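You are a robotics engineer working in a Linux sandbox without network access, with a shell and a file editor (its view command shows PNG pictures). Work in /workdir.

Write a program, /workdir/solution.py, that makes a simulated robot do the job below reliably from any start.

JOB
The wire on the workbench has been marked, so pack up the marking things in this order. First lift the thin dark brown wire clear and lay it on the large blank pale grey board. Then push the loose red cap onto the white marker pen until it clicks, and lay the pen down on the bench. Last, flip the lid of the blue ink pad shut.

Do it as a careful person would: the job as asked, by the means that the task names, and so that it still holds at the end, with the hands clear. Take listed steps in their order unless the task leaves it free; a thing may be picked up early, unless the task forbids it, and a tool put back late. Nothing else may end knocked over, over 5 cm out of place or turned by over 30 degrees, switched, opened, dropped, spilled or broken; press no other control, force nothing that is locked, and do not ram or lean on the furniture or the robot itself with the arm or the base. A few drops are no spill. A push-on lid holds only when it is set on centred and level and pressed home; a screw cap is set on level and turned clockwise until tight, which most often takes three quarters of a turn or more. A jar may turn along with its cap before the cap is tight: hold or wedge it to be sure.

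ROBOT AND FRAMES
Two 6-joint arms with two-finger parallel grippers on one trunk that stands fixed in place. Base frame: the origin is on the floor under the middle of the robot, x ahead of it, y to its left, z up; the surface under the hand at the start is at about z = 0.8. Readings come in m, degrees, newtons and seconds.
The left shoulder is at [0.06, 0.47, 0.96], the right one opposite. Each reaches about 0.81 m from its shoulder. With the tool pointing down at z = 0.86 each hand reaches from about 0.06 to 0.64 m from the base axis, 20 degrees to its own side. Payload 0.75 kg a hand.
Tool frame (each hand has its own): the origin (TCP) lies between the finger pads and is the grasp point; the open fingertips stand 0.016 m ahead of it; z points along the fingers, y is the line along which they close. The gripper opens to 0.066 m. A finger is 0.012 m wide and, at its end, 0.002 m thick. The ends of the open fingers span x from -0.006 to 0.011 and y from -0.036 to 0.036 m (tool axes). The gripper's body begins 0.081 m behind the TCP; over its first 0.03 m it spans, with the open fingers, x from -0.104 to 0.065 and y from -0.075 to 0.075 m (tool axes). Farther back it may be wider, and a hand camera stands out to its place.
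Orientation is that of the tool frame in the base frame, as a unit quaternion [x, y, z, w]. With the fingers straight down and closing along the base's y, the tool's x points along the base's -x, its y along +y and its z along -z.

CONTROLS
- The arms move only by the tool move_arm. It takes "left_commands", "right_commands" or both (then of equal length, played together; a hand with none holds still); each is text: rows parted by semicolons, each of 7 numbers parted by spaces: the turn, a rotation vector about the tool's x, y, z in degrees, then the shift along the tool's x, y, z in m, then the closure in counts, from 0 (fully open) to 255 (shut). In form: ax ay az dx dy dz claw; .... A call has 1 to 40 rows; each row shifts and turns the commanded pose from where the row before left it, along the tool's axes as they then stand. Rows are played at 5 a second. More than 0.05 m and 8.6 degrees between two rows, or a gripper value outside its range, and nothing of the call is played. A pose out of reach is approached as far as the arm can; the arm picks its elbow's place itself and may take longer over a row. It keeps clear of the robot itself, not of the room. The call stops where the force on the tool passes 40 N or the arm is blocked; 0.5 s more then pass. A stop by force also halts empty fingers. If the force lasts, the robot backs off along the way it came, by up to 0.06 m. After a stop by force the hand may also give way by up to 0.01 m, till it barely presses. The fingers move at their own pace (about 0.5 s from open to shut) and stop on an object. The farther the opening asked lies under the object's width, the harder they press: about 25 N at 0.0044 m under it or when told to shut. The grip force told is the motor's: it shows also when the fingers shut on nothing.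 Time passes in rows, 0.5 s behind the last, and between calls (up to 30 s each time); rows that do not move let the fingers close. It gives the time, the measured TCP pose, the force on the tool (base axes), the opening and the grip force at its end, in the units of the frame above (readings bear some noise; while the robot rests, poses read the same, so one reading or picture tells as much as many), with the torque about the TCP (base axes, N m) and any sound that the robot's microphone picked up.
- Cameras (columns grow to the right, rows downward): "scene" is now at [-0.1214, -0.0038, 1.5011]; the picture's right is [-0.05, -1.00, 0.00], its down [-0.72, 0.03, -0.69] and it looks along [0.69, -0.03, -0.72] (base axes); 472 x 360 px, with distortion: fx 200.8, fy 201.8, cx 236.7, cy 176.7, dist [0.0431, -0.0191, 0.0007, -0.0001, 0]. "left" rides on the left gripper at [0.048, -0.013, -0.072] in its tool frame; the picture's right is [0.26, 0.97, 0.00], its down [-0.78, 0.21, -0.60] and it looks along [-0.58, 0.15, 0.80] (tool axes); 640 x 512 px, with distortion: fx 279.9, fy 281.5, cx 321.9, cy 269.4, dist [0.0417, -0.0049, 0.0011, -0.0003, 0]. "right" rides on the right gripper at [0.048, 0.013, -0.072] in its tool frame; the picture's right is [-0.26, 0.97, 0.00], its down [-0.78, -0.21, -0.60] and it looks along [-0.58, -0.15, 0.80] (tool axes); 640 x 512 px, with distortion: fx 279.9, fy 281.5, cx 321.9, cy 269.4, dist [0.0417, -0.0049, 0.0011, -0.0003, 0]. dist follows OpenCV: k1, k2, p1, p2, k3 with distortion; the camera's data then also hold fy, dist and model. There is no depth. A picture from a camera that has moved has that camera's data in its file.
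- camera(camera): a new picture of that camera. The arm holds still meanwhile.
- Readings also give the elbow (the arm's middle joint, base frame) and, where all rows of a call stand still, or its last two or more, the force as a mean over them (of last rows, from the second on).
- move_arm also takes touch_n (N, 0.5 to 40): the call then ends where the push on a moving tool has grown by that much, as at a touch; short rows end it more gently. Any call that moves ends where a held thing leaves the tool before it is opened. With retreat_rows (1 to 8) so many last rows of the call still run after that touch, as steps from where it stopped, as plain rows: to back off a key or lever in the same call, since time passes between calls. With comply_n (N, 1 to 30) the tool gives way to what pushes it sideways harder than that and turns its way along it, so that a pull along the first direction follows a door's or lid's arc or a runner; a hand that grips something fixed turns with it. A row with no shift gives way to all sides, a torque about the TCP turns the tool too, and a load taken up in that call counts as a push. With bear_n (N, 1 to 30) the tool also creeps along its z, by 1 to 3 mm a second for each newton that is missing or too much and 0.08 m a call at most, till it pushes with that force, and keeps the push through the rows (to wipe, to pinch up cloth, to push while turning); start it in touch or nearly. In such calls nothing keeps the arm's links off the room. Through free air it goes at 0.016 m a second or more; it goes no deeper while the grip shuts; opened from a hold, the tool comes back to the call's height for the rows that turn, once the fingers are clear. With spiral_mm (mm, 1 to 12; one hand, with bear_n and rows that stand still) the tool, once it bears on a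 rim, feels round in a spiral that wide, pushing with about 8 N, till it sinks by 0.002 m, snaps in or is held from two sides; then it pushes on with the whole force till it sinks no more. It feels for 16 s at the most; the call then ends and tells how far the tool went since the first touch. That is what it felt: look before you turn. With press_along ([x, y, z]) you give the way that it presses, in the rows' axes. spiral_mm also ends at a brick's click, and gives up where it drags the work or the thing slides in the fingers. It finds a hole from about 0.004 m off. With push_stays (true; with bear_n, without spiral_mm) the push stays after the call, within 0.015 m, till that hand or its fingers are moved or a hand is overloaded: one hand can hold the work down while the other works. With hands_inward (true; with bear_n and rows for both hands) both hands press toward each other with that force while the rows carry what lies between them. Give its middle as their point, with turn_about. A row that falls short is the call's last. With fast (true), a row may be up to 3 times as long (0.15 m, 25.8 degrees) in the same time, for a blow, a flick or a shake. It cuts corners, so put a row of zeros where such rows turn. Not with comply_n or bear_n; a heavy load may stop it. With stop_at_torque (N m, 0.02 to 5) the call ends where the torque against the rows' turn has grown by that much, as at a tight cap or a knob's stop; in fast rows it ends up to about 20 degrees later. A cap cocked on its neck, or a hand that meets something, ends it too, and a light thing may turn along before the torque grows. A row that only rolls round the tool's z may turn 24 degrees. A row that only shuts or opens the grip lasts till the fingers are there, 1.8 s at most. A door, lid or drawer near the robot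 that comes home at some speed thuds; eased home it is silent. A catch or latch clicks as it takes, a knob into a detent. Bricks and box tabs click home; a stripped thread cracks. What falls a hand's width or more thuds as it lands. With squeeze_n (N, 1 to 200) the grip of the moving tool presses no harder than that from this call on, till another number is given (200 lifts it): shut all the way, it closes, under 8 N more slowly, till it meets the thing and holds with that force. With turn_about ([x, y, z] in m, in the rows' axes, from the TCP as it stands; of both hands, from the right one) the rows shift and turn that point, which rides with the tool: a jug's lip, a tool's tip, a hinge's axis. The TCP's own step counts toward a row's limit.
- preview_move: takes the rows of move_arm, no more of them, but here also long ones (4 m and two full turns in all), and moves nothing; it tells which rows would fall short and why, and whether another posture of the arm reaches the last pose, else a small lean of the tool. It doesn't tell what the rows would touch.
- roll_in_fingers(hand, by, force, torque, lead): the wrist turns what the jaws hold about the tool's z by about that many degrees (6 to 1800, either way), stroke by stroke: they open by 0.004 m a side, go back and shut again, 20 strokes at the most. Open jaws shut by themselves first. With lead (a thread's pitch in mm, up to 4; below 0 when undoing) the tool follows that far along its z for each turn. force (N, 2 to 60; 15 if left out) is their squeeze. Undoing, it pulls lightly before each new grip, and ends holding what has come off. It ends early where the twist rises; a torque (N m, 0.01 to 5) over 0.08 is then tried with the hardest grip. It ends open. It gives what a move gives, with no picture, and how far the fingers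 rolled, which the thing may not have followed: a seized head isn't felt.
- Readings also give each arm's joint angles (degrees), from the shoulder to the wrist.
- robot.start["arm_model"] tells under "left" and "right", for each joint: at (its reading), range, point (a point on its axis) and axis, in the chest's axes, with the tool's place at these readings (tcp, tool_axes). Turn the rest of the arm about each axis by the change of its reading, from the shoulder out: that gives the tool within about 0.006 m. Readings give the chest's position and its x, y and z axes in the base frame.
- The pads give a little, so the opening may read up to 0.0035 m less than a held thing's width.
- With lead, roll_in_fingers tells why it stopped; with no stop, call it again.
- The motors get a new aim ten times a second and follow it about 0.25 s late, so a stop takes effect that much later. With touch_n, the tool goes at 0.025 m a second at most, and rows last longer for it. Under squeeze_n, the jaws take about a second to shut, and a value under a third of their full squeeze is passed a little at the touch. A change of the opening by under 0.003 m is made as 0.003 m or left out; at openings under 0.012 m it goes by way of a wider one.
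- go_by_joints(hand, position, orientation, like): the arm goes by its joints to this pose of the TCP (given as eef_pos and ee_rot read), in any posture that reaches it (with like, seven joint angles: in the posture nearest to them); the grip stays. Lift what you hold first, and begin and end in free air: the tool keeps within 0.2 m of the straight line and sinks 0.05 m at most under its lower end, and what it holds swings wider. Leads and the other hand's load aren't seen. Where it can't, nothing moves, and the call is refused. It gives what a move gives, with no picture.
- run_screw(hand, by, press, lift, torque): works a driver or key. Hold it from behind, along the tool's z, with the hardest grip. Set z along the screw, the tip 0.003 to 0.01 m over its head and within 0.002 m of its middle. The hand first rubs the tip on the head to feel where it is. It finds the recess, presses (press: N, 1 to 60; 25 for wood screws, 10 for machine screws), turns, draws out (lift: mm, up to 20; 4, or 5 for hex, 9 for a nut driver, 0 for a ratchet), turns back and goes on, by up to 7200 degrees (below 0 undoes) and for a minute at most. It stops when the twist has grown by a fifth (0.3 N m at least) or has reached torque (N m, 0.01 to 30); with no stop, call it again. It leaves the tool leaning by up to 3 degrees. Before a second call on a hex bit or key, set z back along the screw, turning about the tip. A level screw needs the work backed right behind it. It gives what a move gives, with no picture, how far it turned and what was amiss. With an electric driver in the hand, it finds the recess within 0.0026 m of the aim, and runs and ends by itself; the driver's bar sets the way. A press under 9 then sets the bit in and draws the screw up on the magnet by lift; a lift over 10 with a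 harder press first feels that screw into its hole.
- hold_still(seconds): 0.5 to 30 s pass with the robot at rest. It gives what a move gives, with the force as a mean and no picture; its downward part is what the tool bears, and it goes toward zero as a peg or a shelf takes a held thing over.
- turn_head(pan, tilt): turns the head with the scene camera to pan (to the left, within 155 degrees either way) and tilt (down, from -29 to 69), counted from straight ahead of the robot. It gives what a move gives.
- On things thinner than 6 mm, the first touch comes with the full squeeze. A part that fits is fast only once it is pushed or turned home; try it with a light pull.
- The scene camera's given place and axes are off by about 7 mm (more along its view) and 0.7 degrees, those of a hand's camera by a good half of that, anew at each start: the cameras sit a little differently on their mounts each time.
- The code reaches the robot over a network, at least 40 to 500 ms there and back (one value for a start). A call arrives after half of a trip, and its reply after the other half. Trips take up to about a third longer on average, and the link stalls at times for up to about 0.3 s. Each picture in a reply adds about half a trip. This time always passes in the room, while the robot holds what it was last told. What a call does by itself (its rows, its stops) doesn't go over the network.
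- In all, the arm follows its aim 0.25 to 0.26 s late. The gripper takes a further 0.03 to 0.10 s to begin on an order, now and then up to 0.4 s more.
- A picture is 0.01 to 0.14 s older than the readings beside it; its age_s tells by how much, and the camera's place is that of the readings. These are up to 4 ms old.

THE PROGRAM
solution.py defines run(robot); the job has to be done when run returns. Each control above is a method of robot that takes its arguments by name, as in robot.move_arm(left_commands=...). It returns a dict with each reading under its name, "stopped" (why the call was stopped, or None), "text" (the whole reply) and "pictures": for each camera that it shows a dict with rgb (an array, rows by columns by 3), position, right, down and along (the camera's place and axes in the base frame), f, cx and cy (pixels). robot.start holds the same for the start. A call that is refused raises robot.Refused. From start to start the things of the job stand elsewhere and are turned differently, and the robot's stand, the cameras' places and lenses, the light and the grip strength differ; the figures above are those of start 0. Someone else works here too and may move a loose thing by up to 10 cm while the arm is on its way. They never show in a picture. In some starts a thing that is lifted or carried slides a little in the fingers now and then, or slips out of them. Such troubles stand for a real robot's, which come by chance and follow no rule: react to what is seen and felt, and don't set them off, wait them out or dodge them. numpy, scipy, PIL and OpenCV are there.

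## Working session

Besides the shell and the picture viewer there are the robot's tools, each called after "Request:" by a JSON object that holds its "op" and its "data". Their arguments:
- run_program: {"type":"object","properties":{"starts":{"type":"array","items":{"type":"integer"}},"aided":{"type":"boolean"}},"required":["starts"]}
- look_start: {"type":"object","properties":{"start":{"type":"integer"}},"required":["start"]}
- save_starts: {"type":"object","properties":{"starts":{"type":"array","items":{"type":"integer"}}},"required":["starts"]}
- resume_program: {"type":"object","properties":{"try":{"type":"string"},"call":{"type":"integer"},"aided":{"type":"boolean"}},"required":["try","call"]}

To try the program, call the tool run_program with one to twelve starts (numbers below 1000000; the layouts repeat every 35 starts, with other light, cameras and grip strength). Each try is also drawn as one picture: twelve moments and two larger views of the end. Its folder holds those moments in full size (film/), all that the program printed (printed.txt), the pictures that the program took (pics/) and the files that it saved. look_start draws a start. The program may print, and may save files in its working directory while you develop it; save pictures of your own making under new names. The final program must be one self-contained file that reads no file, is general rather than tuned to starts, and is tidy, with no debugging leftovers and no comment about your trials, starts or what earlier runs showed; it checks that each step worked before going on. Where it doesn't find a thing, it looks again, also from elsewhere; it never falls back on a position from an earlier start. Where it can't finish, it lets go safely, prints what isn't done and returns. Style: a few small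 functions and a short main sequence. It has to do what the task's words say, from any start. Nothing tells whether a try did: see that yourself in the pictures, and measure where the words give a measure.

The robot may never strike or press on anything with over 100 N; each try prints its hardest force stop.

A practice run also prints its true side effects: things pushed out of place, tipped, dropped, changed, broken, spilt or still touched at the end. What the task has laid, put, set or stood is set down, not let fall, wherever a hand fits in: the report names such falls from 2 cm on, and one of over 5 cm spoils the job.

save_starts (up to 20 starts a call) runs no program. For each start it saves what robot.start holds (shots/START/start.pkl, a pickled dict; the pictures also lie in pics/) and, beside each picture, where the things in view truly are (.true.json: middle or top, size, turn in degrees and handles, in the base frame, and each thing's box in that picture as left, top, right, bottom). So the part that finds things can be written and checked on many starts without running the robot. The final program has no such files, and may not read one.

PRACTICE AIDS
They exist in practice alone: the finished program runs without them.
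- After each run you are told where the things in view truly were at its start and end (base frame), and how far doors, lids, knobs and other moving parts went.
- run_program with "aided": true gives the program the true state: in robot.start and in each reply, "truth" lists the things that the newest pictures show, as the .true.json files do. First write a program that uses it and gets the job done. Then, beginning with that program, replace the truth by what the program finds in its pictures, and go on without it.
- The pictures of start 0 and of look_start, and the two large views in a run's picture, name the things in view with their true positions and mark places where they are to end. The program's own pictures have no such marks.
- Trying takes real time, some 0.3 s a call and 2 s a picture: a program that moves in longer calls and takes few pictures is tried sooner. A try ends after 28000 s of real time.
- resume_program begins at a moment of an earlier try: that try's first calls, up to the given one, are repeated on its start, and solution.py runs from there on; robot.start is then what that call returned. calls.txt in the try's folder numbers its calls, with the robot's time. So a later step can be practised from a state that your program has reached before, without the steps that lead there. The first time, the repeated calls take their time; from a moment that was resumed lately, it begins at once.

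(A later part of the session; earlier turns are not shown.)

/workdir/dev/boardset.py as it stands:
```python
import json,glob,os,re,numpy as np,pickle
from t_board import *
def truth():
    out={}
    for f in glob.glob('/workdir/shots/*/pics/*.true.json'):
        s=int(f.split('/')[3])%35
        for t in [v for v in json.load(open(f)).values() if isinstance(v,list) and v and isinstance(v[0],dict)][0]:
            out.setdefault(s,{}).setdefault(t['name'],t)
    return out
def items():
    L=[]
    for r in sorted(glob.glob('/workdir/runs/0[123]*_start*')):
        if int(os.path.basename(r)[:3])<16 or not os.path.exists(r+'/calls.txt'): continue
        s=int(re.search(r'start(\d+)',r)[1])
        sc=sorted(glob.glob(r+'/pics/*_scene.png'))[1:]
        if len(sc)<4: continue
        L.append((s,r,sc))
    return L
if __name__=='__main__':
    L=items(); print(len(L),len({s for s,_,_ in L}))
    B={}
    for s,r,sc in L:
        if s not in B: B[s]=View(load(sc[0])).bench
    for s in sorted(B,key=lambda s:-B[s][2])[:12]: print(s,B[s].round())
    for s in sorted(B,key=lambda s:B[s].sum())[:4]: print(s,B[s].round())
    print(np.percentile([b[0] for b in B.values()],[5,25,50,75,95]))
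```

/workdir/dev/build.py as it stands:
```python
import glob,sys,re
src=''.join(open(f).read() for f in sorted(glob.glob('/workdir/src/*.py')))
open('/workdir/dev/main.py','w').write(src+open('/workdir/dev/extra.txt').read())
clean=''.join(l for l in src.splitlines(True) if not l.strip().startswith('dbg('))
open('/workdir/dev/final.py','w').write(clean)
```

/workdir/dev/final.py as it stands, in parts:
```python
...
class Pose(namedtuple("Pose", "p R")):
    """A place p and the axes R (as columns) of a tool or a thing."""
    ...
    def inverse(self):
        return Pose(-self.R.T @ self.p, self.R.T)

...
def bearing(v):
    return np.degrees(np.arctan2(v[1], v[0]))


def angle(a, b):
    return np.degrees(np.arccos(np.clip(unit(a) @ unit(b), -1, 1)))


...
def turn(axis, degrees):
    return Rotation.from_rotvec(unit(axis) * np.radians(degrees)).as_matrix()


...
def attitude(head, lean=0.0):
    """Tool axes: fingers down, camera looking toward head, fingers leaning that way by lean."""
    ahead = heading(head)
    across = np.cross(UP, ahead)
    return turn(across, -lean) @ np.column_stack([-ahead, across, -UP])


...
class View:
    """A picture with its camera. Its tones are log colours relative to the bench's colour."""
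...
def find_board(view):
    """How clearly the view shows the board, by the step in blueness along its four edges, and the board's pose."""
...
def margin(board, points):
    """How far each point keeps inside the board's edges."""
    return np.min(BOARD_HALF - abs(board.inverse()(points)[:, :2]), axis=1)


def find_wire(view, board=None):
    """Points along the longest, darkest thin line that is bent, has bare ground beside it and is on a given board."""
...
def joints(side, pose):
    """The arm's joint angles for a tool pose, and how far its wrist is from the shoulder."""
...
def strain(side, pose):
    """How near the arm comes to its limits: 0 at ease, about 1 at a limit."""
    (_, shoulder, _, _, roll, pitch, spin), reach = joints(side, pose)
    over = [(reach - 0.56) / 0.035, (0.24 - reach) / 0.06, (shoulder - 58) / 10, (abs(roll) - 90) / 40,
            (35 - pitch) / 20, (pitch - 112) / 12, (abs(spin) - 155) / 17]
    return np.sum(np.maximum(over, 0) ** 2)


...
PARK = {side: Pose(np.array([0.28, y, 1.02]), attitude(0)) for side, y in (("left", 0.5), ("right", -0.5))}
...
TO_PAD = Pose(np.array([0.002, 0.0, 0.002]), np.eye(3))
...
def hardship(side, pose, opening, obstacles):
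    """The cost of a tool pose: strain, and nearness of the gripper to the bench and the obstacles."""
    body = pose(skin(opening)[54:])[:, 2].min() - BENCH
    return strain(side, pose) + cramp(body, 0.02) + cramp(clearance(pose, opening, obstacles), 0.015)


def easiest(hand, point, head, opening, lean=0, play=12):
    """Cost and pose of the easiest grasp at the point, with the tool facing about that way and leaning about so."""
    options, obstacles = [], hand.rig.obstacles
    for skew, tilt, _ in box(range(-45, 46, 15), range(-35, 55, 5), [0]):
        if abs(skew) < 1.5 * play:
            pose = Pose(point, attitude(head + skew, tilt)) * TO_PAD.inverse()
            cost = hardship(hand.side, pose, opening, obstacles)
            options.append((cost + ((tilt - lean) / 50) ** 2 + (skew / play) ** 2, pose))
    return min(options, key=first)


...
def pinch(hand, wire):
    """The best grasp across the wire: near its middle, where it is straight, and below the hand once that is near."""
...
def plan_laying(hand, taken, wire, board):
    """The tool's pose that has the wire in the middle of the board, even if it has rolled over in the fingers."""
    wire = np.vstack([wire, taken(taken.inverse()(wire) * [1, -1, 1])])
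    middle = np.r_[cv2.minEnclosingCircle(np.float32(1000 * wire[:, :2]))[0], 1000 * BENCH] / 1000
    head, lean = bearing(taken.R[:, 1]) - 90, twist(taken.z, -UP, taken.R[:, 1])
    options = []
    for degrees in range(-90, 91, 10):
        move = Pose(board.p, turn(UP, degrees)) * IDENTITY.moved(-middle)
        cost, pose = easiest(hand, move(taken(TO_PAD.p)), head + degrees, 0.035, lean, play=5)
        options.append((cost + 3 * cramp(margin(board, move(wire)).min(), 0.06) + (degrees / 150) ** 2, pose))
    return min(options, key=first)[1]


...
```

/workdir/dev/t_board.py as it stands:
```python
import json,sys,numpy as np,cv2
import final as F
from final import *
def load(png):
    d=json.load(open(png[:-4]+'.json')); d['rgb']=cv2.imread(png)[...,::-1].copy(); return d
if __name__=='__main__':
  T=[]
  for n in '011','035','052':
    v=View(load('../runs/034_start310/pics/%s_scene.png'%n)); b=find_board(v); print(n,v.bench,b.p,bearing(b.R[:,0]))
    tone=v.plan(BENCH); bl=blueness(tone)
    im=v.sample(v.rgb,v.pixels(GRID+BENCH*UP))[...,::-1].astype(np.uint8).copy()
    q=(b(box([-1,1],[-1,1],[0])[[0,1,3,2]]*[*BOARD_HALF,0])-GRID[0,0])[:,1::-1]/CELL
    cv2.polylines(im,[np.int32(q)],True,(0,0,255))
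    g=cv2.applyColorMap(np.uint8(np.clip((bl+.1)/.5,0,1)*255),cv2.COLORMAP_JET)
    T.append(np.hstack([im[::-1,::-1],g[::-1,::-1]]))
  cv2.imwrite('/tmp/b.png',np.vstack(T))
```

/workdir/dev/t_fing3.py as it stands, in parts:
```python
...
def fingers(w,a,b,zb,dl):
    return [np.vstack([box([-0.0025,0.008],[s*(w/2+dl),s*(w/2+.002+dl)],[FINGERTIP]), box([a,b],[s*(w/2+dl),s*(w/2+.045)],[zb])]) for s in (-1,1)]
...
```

View /tmp/a.png

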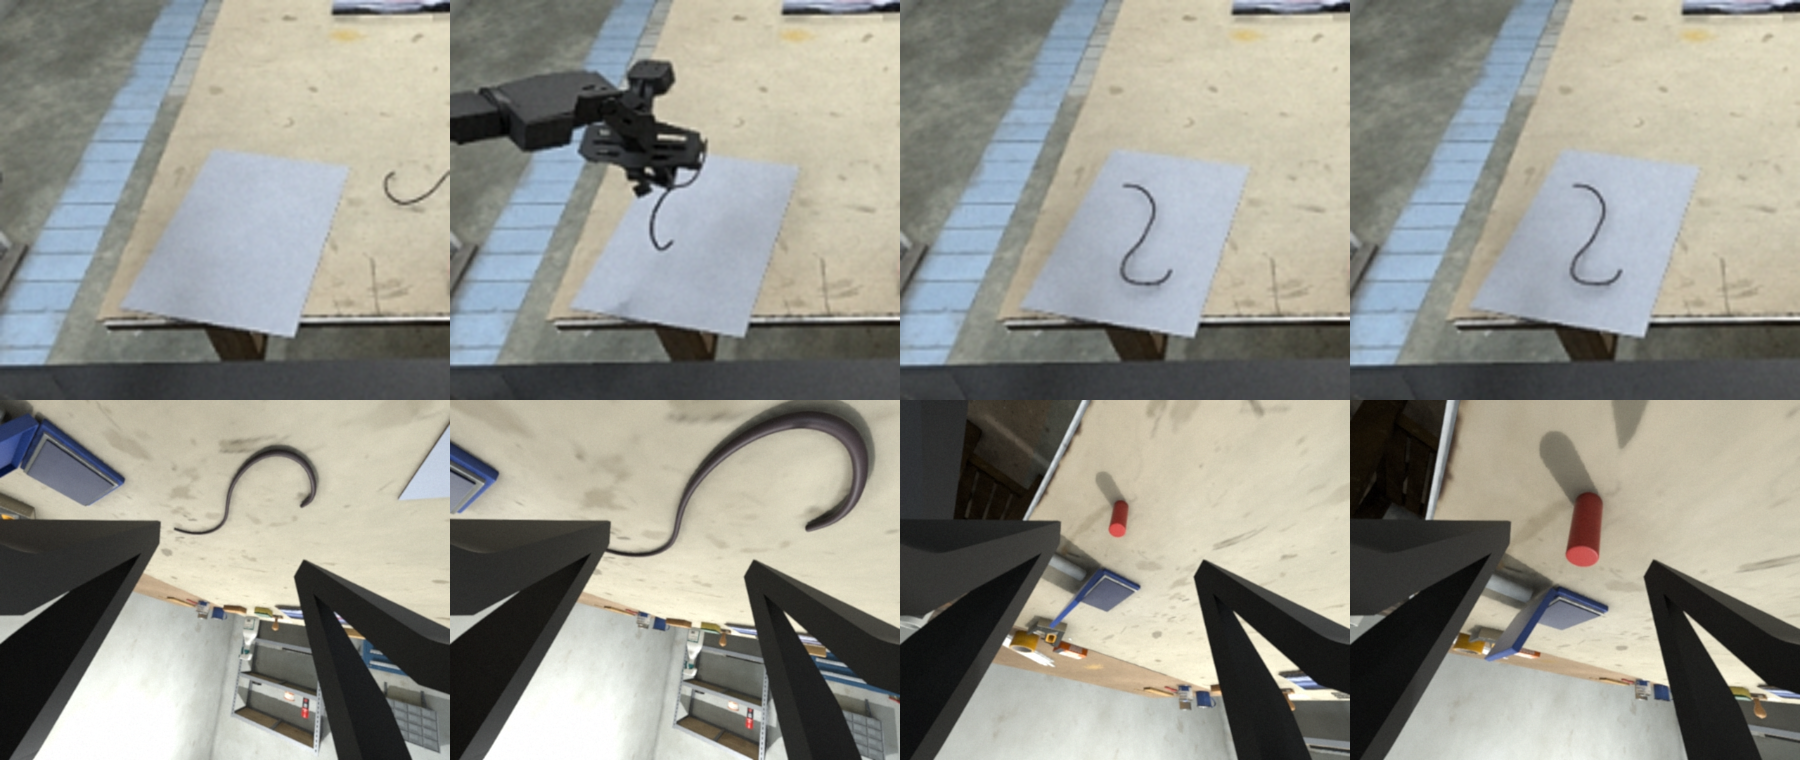

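```bash
cd /workdir && python3 - <<'E'
import glob,re,numpy as np
for f in sorted(glob.glob('runs/0[234]*_start*/log.txt')):
    if int(f[5:8])<22: continue
    L=open(f).read().splitlines(); o=[]
    for l in L:
        if '* laying' in l:
            x=[float(v) for v in re.findall(r'-?\d+\.\d*',l)]; lean=x[1]; new=np.degrees(np.arccos(-x[-1]))
        if '* laid ' in l and 'pen' not in l:
            m=re.findall(r'-?\d+\.\d*',l)
            if len(m)>3: print(f[5:].split('/')[0],'lean %.0f->%.0f'%(lean,new),'margin',m[0],'z',m[3], '<<<' if float(m[3])>0.8065 else '')
E
```

```text
042_start1039 lean 35->35 margin 0.0531 z 0.806 
042_start1048 lean 46->45 margin 0.0620 z 0.806 
042_start1113 lean 41->25 margin 0.0192 z 0.806 
042_start1125 lean 51->50 margin 0.0461 z 0.806 
042_start310 lean 36->45 margin 0.0600 z 0.806 
043_start1036 lean 46->30 margin 0.0532 z 0.806 
043_start1059 lean 40->40 margin 0.0429 z 0.806 
043_start1065 lean 21->20 margin 0.0626 z 0.806 
043_start1079 lean 36->35 margin 0.0429 z 0.806 
043_start1085 lean 42->25 margin 0.0606 z 0.806 
043_start1094 lean 41->40 margin 0.0427 z 0.806 
043_start1113 lean 41->25 margin 0.0229 z 0.806 
043_start1119 lean 40->40 margin 0.0586 z 0.806 
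043_start1133 lean 41->40 margin 0.0484 z 0.806 
043_start117 lean 31->30 margin 0.0618 z 0.806 
045_start323 lean 36->35 margin 0.0219 z 0.806 
046_start1133 lean 41->40 margin 0.0460 z 0.806 
046_start188 lean 36->35 margin 0.0531 z 0.806 
046_start201 lean 40->15 margin 0.0585 z 0.809 <<<
046_start270 lean 36->20 margin 0.0555 z 0.806 
046_start272 lean 35->30 margin 0.0474 z 0.806 
046_start323 lean 36->35 margin 0.0374 z 0.806 
```

```bash
cd /workdir && python3 - <<'E'
import glob,re,numpy as np,pickle,os
for r in sorted(glob.glob('runs/0[234]*_start*')):
    if int(r[5:8])<22 or int(r[5:8])>41 or not os.path.exists(r+'/log.txt'): continue
    L=open(r+'/log.txt').read().splitlines(); lean=new=np.nan
    for l in L:
        if '* laying' in l:
            x=[float(v) for v in re.findall(r'-?\d+\.\d*',l)]; lean=x[1]; new=np.degrees(np.arccos(-x[-1]))
    z=None
    for f in sorted(glob.glob(r+'/*scene*.pkl'))[-1:]:
        for t in pickle.load(open(f,'rb')).get('truth') or []:
            if t['name']=='brown wire': z=t
    if z: print(r[5:],'lean %.0f->%.0f'%(lean,new),z['centre'][2],z.get('size'))
E
python3 - <<'E'
import pickle,glob
f=sorted(glob.glob('/workdir/runs/046_start201/*scene*.pkl'))
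for g in f[0],f[-1]: print([t for t in pickle.load(open(g,'rb'))['truth'] if 'wire' in t['name']])
E
```

```text
023_start105 lean nan->nan 0.806 None
024_start105 lean nan->nan 0.806 None
029_start211 lean nan->nan 0.803 None
029_start212 lean nan->nan 0.804 None
029_start213 lean nan->nan 0.803 None
029_start222 lean nan->nan 0.803 None
029_start223 lean nan->nan 0.803 None
029_start224 lean nan->nan 0.803 None
029_start228 lean nan->nan 0.803 None
029_start234 lean nan->nan 0.803 None
029_start235 lean nan->nan 0.803 None
029_start240 lean nan->nan 0.803 None
029_start241 lean nan->nan 0.803 None
029_start243 lean nan->nan 0.803 None
[{'name': 'brown wire', 'centre': [0.524, -0.082, 0.803], 'corners': [[0.561, -0.192, 0.802], [0.537, 0.0, 0.804], [0.478, -0.006, 0.803], [0.546, -0.208, 0.802]], 'top_z': 0.806}]
[{'name': 'brown wire', 'centre': [0.398, 0.239, 0.809], 'corners': [[0.505, 0.263, 0.805], [0.512, 0.294, 0.805], [0.31, 0.244, 0.817], [0.325, 0.188, 0.805]], 'top_z': 0.817}]
```

```bash
cd /workdir/dev && cat > t_lay.py <<'E'
from boardset import *
import final as N, types
TR=truth()
from multiprocessing import Pool
def easiest(hand, point, head, opening, lean=0, play=12, give=50):
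    options=[]
    for tilt in range(-35,55,5):
        pose=N.Pose(point,N.attitude(head,tilt))*N.TO_PAD.inverse()
        options.append((N.hardship('left',pose,opening,np.zeros((0,3)))+((tilt-lean)/give)**2,pose))
    return min(options,key=N.first)
def job(a):
    s,f=a; v=N.View(load(f)); wire=N.find_wire(v); _,board=N.find_board(v)
    if wire is None: return '%d none'%s
    hand=types.SimpleNamespace(side='left',pose=N.PARK['left'],rig=types.SimpleNamespace(obstacles=np.zeros((0,3))))
    N.easiest=easiest; taken=N.pinch(hand,wire); out='%2d take %.0f'%(s%35,N.angle(taken.z,-N.UP))
    for give in 50,25,18:
        N.easiest=lambda *a,**k: easiest(*a,**k,give=give)
        p=N.plan_laying(hand,taken,wire,board); d=N.bearing(p.R[:,1])-N.bearing(taken.R[:,1]); d=(d+180)%360-180
        w=(wire-taken.p)@N.turn(N.UP,d).T+p.p; j=N.joints('left',p)
        out+=' | lean %2.0f turn %3.0f strain %.2f marg %2.0f pitch %3.0f'%(N.angle(p.z,-N.UP),d,N.strain('left',p),1000*N.margin(board,w).min(),j[0][5])
    return out
if __name__=='__main__':
    J={}
    for s,r,sc in items()[::-1]: J.setdefault(s%35,(s,sc[0]))
    print('\n'.join(Pool(2).map(job,[J[k] for k in sorted(J)])))
E
python3 t_lay.py
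```

```text
 0 take 40 | lean 25 turn  20 strain 0.07 marg 47 pitch  30 | lean 25 turn  20 strain 0.07 marg 47 pitch  30 | lean 30 turn  20 strain 0.44 marg 47 pitch  22
 1 take 40 | lean 40 turn  50 strain 0.00 marg 47 pitch  38 | lean 40 turn  50 strain 0.00 marg 47 pitch  38 | lean 40 turn  50 strain 0.00 marg 47 pitch  38
 2 take 25 | lean 25 turn -20 strain 0.00 marg 46 pitch  44 | lean 25 turn -20 strain 0.00 marg 46 pitch  44 | lean 25 turn -20 strain 0.00 marg 46 pitch  44
 3 take 35 | lean 35 turn  60 strain 0.00 marg 46 pitch  45 | lean 35 turn  60 strain 0.00 marg 46 pitch  45 | lean 35 turn  60 strain 0.00 marg 46 pitch  45
 4 take 40 | lean 25 turn  30 strain 0.00 marg 43 pitch  37 | lean 35 turn  40 strain 0.05 marg 52 pitch  31 | lean 35 turn  40 strain 0.05 marg 52 pitch  31
 5 take 40 | lean 40 turn -70 strain 0.00 marg 47 pitch  77 | lean 40 turn -70 strain 0.00 marg 47 pitch  77 | lean 40 turn -70 strain 0.00 marg 47 pitch  77
 6 take 40 | lean 40 turn -50 strain 0.00 marg 47 pitch  54 | lean 40 turn -50 strain 0.00 marg 47 pitch  54 | lean 40 turn -50 strain 0.00 marg 47 pitch  54
 7 take 25 | lean 25 turn  20 strain 0.00 marg 31 pitch  37 | lean 25 turn  20 strain 0.00 marg 31 pitch  37 | lean 25 turn  20 strain 0.00 marg 31 pitch  37
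 8 take 35 | lean 35 turn  60 strain 0.00 marg 39 pitch  45 | lean 35 turn  60 strain 0.00 marg 39 pitch  45 | lean 35 turn  60 strain 0.00 marg 39 pitch  45
 9 take 30 | lean 30 turn -70 strain 0.00 marg 54 pitch  77 | lean 30 turn -70 strain 0.00 marg 54 pitch  77 | lean 30 turn -70 strain 0.00 marg 54 pitch  77
10 take 40 | lean 40 turn -30 strain 0.00 marg 49 pitch  39 | lean 40 turn -30 strain 0.00 marg 49 pitch  39 | lean 40 turn -30 strain 0.00 marg 49 pitch  39
11 take 30 | lean 30 turn -50 strain 0.00 marg 48 pitch  67 | lean 30 turn -50 strain 0.00 marg 48 pitch  67 | lean 30 turn -50 strain 0.00 marg 48 pitch  67
12 take 30 | lean 30 turn -70 strain 0.00 marg 56 pitch  59 | lean 30 turn -70 strain 0.00 marg 56 pitch  59 | lean 30 turn -70 strain 0.00 marg 56 pitch  59
13 take 35 | lean 40 turn -30 strain 0.00 marg 49 pitch  35 | lean 35 turn -30 strain 0.02 marg 49 pitch  32 | lean 35 turn -30 strain 0.02 marg 49 pitch  32
14 take 40 | lean 25 turn  20 strain 0.00 marg 44 pitch  35 | lean 30 turn  20 strain 0.19 marg 44 pitch  26 | lean 30 turn  20 strain 0.19 marg 44 pitch  26
15 take 25 | lean 25 turn  70 strain 0.00 marg 44 pitch  39 | lean 25 turn  70 strain 0.00 marg 44 pitch  39 | lean 25 turn  70 strain 0.00 marg 44 pitch  39
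16 take 35 | lean 15 turn  40 strain 0.09 marg 52 pitch  29 | lean 40 turn  50 strain 0.05 marg 63 pitch  31 | lean 40 turn  50 strain 0.05 marg 63 pitch  31
17 take 35 | lean 35 turn  70 strain 0.00 marg 53 pitch  49 | lean 35 turn  70 strain 0.00 marg 53 pitch  49 | lean 35 turn  70 strain 0.00 marg 53 pitch  49
18 take 30 | lean 30 turn -70 strain 0.00 marg 55 pitch  57 | lean 30 turn -70 strain 0.00 marg 55 pitch  57 | lean 30 turn -70 strain 0.00 marg 55 pitch  57
19 take 30 | lean 40 turn  80 strain 0.10 marg 48 pitch  68 | lean 30 turn -10 strain 0.00 marg 36 pitch  39 | lean 30 turn -10 strain 0.00 marg 36 pitch  39
20 take 35 | lean 45 turn -30 strain 0.00 marg 54 pitch  34 | lean 35 turn -30 strain 0.07 marg 54 pitch  30 | lean 35 turn -30 strain 0.07 marg 54 pitch  30
21 take 45 | lean 30 turn  10 strain 0.02 marg 43 pitch  32 | lean 30 turn  10 strain 0.02 marg 43 pitch  32 | lean 40 turn   0 strain 0.22 marg 35 pitch  26
22 take 30 | lean 30 turn  60 strain 0.00 marg 46 pitch  36 | lean 30 turn  60 strain 0.00 marg 46 pitch  36 | lean 30 turn  60 strain 0.00 marg 46 pitch  36
23 take 25 | lean 10 turn  10 strain 0.00 marg 44 pitch  36 | lean 15 turn  10 strain 0.09 marg 44 pitch  29 | lean 15 turn  10 strain 0.09 marg 44 pitch  29
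24 take 35 | lean 35 turn  70 strain 0.00 marg 41 pitch  53 | lean 35 turn  70 strain 0.00 marg 41 pitch  53 | lean 35 turn  70 strain 0.00 marg 41 pitch  53
25 take 25 | lean 20 turn  20 strain 0.00 marg 49 pitch  34 | lean 20 turn  20 strain 0.00 marg 49 pitch  34 | lean 20 turn  20 strain 0.00 marg 49 pitch  34
26 take 40 | lean 15 turn  30 strain 0.03 marg 51 pitch  31 | lean 45 turn  40 strain 0.04 marg 63 pitch  33 | lean 40 turn  40 strain 0.11 marg 63 pitch  28
27 take 30 | lean 25 turn  40 strain 0.00 marg 44 pitch  36 | lean 30 turn  50 strain 0.00 marg 53 pitch  38 | lean 30 turn  50 strain 0.00 marg 53 pitch  38
308 none
29 take 35 | lean 25 turn -10 strain 0.00 marg 50 pitch  35 | lean 35 turn -20 strain 0.00 marg 40 pitch  37 | lean 35 turn -20 strain 0.00 marg 40 pitch  37
30 take 25 | lean 20 turn -20 strain 0.02 marg 51 pitch  32 | lean 20 turn -20 strain 0.02 marg 51 pitch  32 | lean 25 turn -20 strain 0.07 marg 51 pitch  30
31 take 20 | lean 20 turn   0 strain 0.00 marg 40 pitch  44 | lean 20 turn   0 strain 0.00 marg 40 pitch  44 | lean 20 turn   0 strain 0.00 marg 40 pitch  44
32 take 45 | lean 45 turn -40 strain 0.00 marg 49 pitch  50 | lean 45 turn -40 strain 0.00 marg 49 pitch  50 | lean 45 turn -40 strain 0.00 marg 49 pitch  50
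33 take 35 | lean 35 turn -40 strain 0.00 marg 47 pitch  66 | lean 35 turn -40 strain 0.00 marg 47 pitch  66 | lean 35 turn -40 strain 0.00 marg 47 pitch  66
34 take 35 | lean 35 turn -50 strain 0.00 marg 50 pitch  46 | lean 35 turn -50 strain 0.00 marg 50 pitch  46 | lean 35 turn -50 strain 0.00 marg 50 pitch  46
```

```bash
cd /workdir && python3 - <<'E'
p='src/e_take.py'; s=open(p).read()
s=s.replace('''def easiest(hand, point, head, opening, lean=0, play=12):
    """Cost and pose of the easiest grasp at the point, with the tool facing about that way and leaning about so."""''',
'''def easiest(hand, point, head, opening, lean=0, play=12, sway=50):
    """Cost and pose of the easiest grasp at the point, facing within about play of head, and sway of lean."""''')
s=s.replace("((tilt - lean) / 50) ** 2","((tilt - lean) / sway) ** 2")
open(p,'w').write(s)
p='src/f_wire.py'; s=open(p).read()
s=s.replace("head + degrees, 0.035, lean, play=5)","head + degrees, 0.035, lean, play=5, sway=25)")
s=s.replace('''"""The tool's pose that has the wire in the middle of the board, even if it has rolled over in the fingers."""''','''"""The tool's pose that has the wire level in the middle of the board, even if it has rolled in the fingers."""''')
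open(p,'w').write(s)
E
python3 dev/build.py && cp dev/final.py solution.py && awk 'length>120{print FILENAME": "FNR}' solution.py; diff dev/fallback_044.py solution.py
```

```text
796,797c796,797
< def easiest(hand, point, head, opening, lean=0, play=12):
<     """Cost and pose of the easiest grasp at the point, with the tool facing about that way and leaning about so."""
---
> def easiest(hand, point, head, opening, lean=0, play=12, sway=50):
>     """Cost and pose of the easiest grasp at the point, facing within about play of head, and sway of lean."""
803c803
<             options.append((cost + ((tilt - lean) / 50) ** 2 + (skew / play) ** 2, pose))
---
>             options.append((cost + ((tilt - lean) / sway) ** 2 + (skew / play) ** 2, pose))
976c976
<     """The tool's pose that has the wire in the middle of the board, even if it has rolled over in the fingers."""
---
>     """The tool's pose that has the wire level in the middle of the board, even if it has rolled in the fingers."""
983c983
<         cost, pose = easiest(hand, move(taken(TO_PAD.p)), head + degrees, 0.035, lean, play=5)
---
>         cost, pose = easiest(hand, move(taken(TO_PAD.p)), head + degrees, 0.035, lean, play=5, sway=25)
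1187c1187
<     hand, span = rig.left, WIDE
---
>     hand = rig.left
1189,1190d1188
<         if not sight(rig, span):
<             return False
1192d1189
<         span = WIDE if norm(aside) > 0.008 or gap > 0.04 else NARROW
1202a1200,1201
>         if not sight(rig, WIDE if norm(aside) > 0.008 or gap > 0.04 else NARROW):
>             break
1226,1227c1225,1226
< def bring_together(rig):
<     """Take cap and pen, as far as they aren't in hand, and hold the cap before the nib."""
---
> def take_both(rig):
>     """Take cap and pen, as far as they aren't in hand, and look how they lie in the fingers."""
1238a1238,1242
> 
> 
> def bring_together(rig):
>     """Hold the cap before the nib, at one place after another. Tells whether the cameras have seen the two there."""
>     left, right = rig.left, rig.right
1240c1244
<     axis, rig.skew = (pen_tool * right.held).z, IDENTITY
---
>     pen, rig.skew = pen_tool * right.held, IDENTITY
1244,1245c1248,1253
<     left.travel(cap_tool.moved(0.1 * axis))
<     left.go(cap_tool.moved(0.065 * axis))
---
>     left.travel(cap_tool.moved(0.1 * pen.z))
>     for aside in 0.0, *(0.022 * pen.R @ heading(d) for d in (0, 120, 240)):
>         left.go(cap_tool.moved(0.07 * pen.z + aside), tries=2, within=0.008)
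>         if sight(rig, WIDE):
>             return True
>     return False
1250,1251c1258,1259
<     bring_together(rig)
<     rig.heard = ""
---
>     take_both(rig)
>     seen, rig.heard = bring_together(rig), ""
1253c1261
<         lined_up = line_up(rig)
---
>         lined_up = seen and line_up(rig)
1259a1268
>         seen = sight(rig, WIDE)
```

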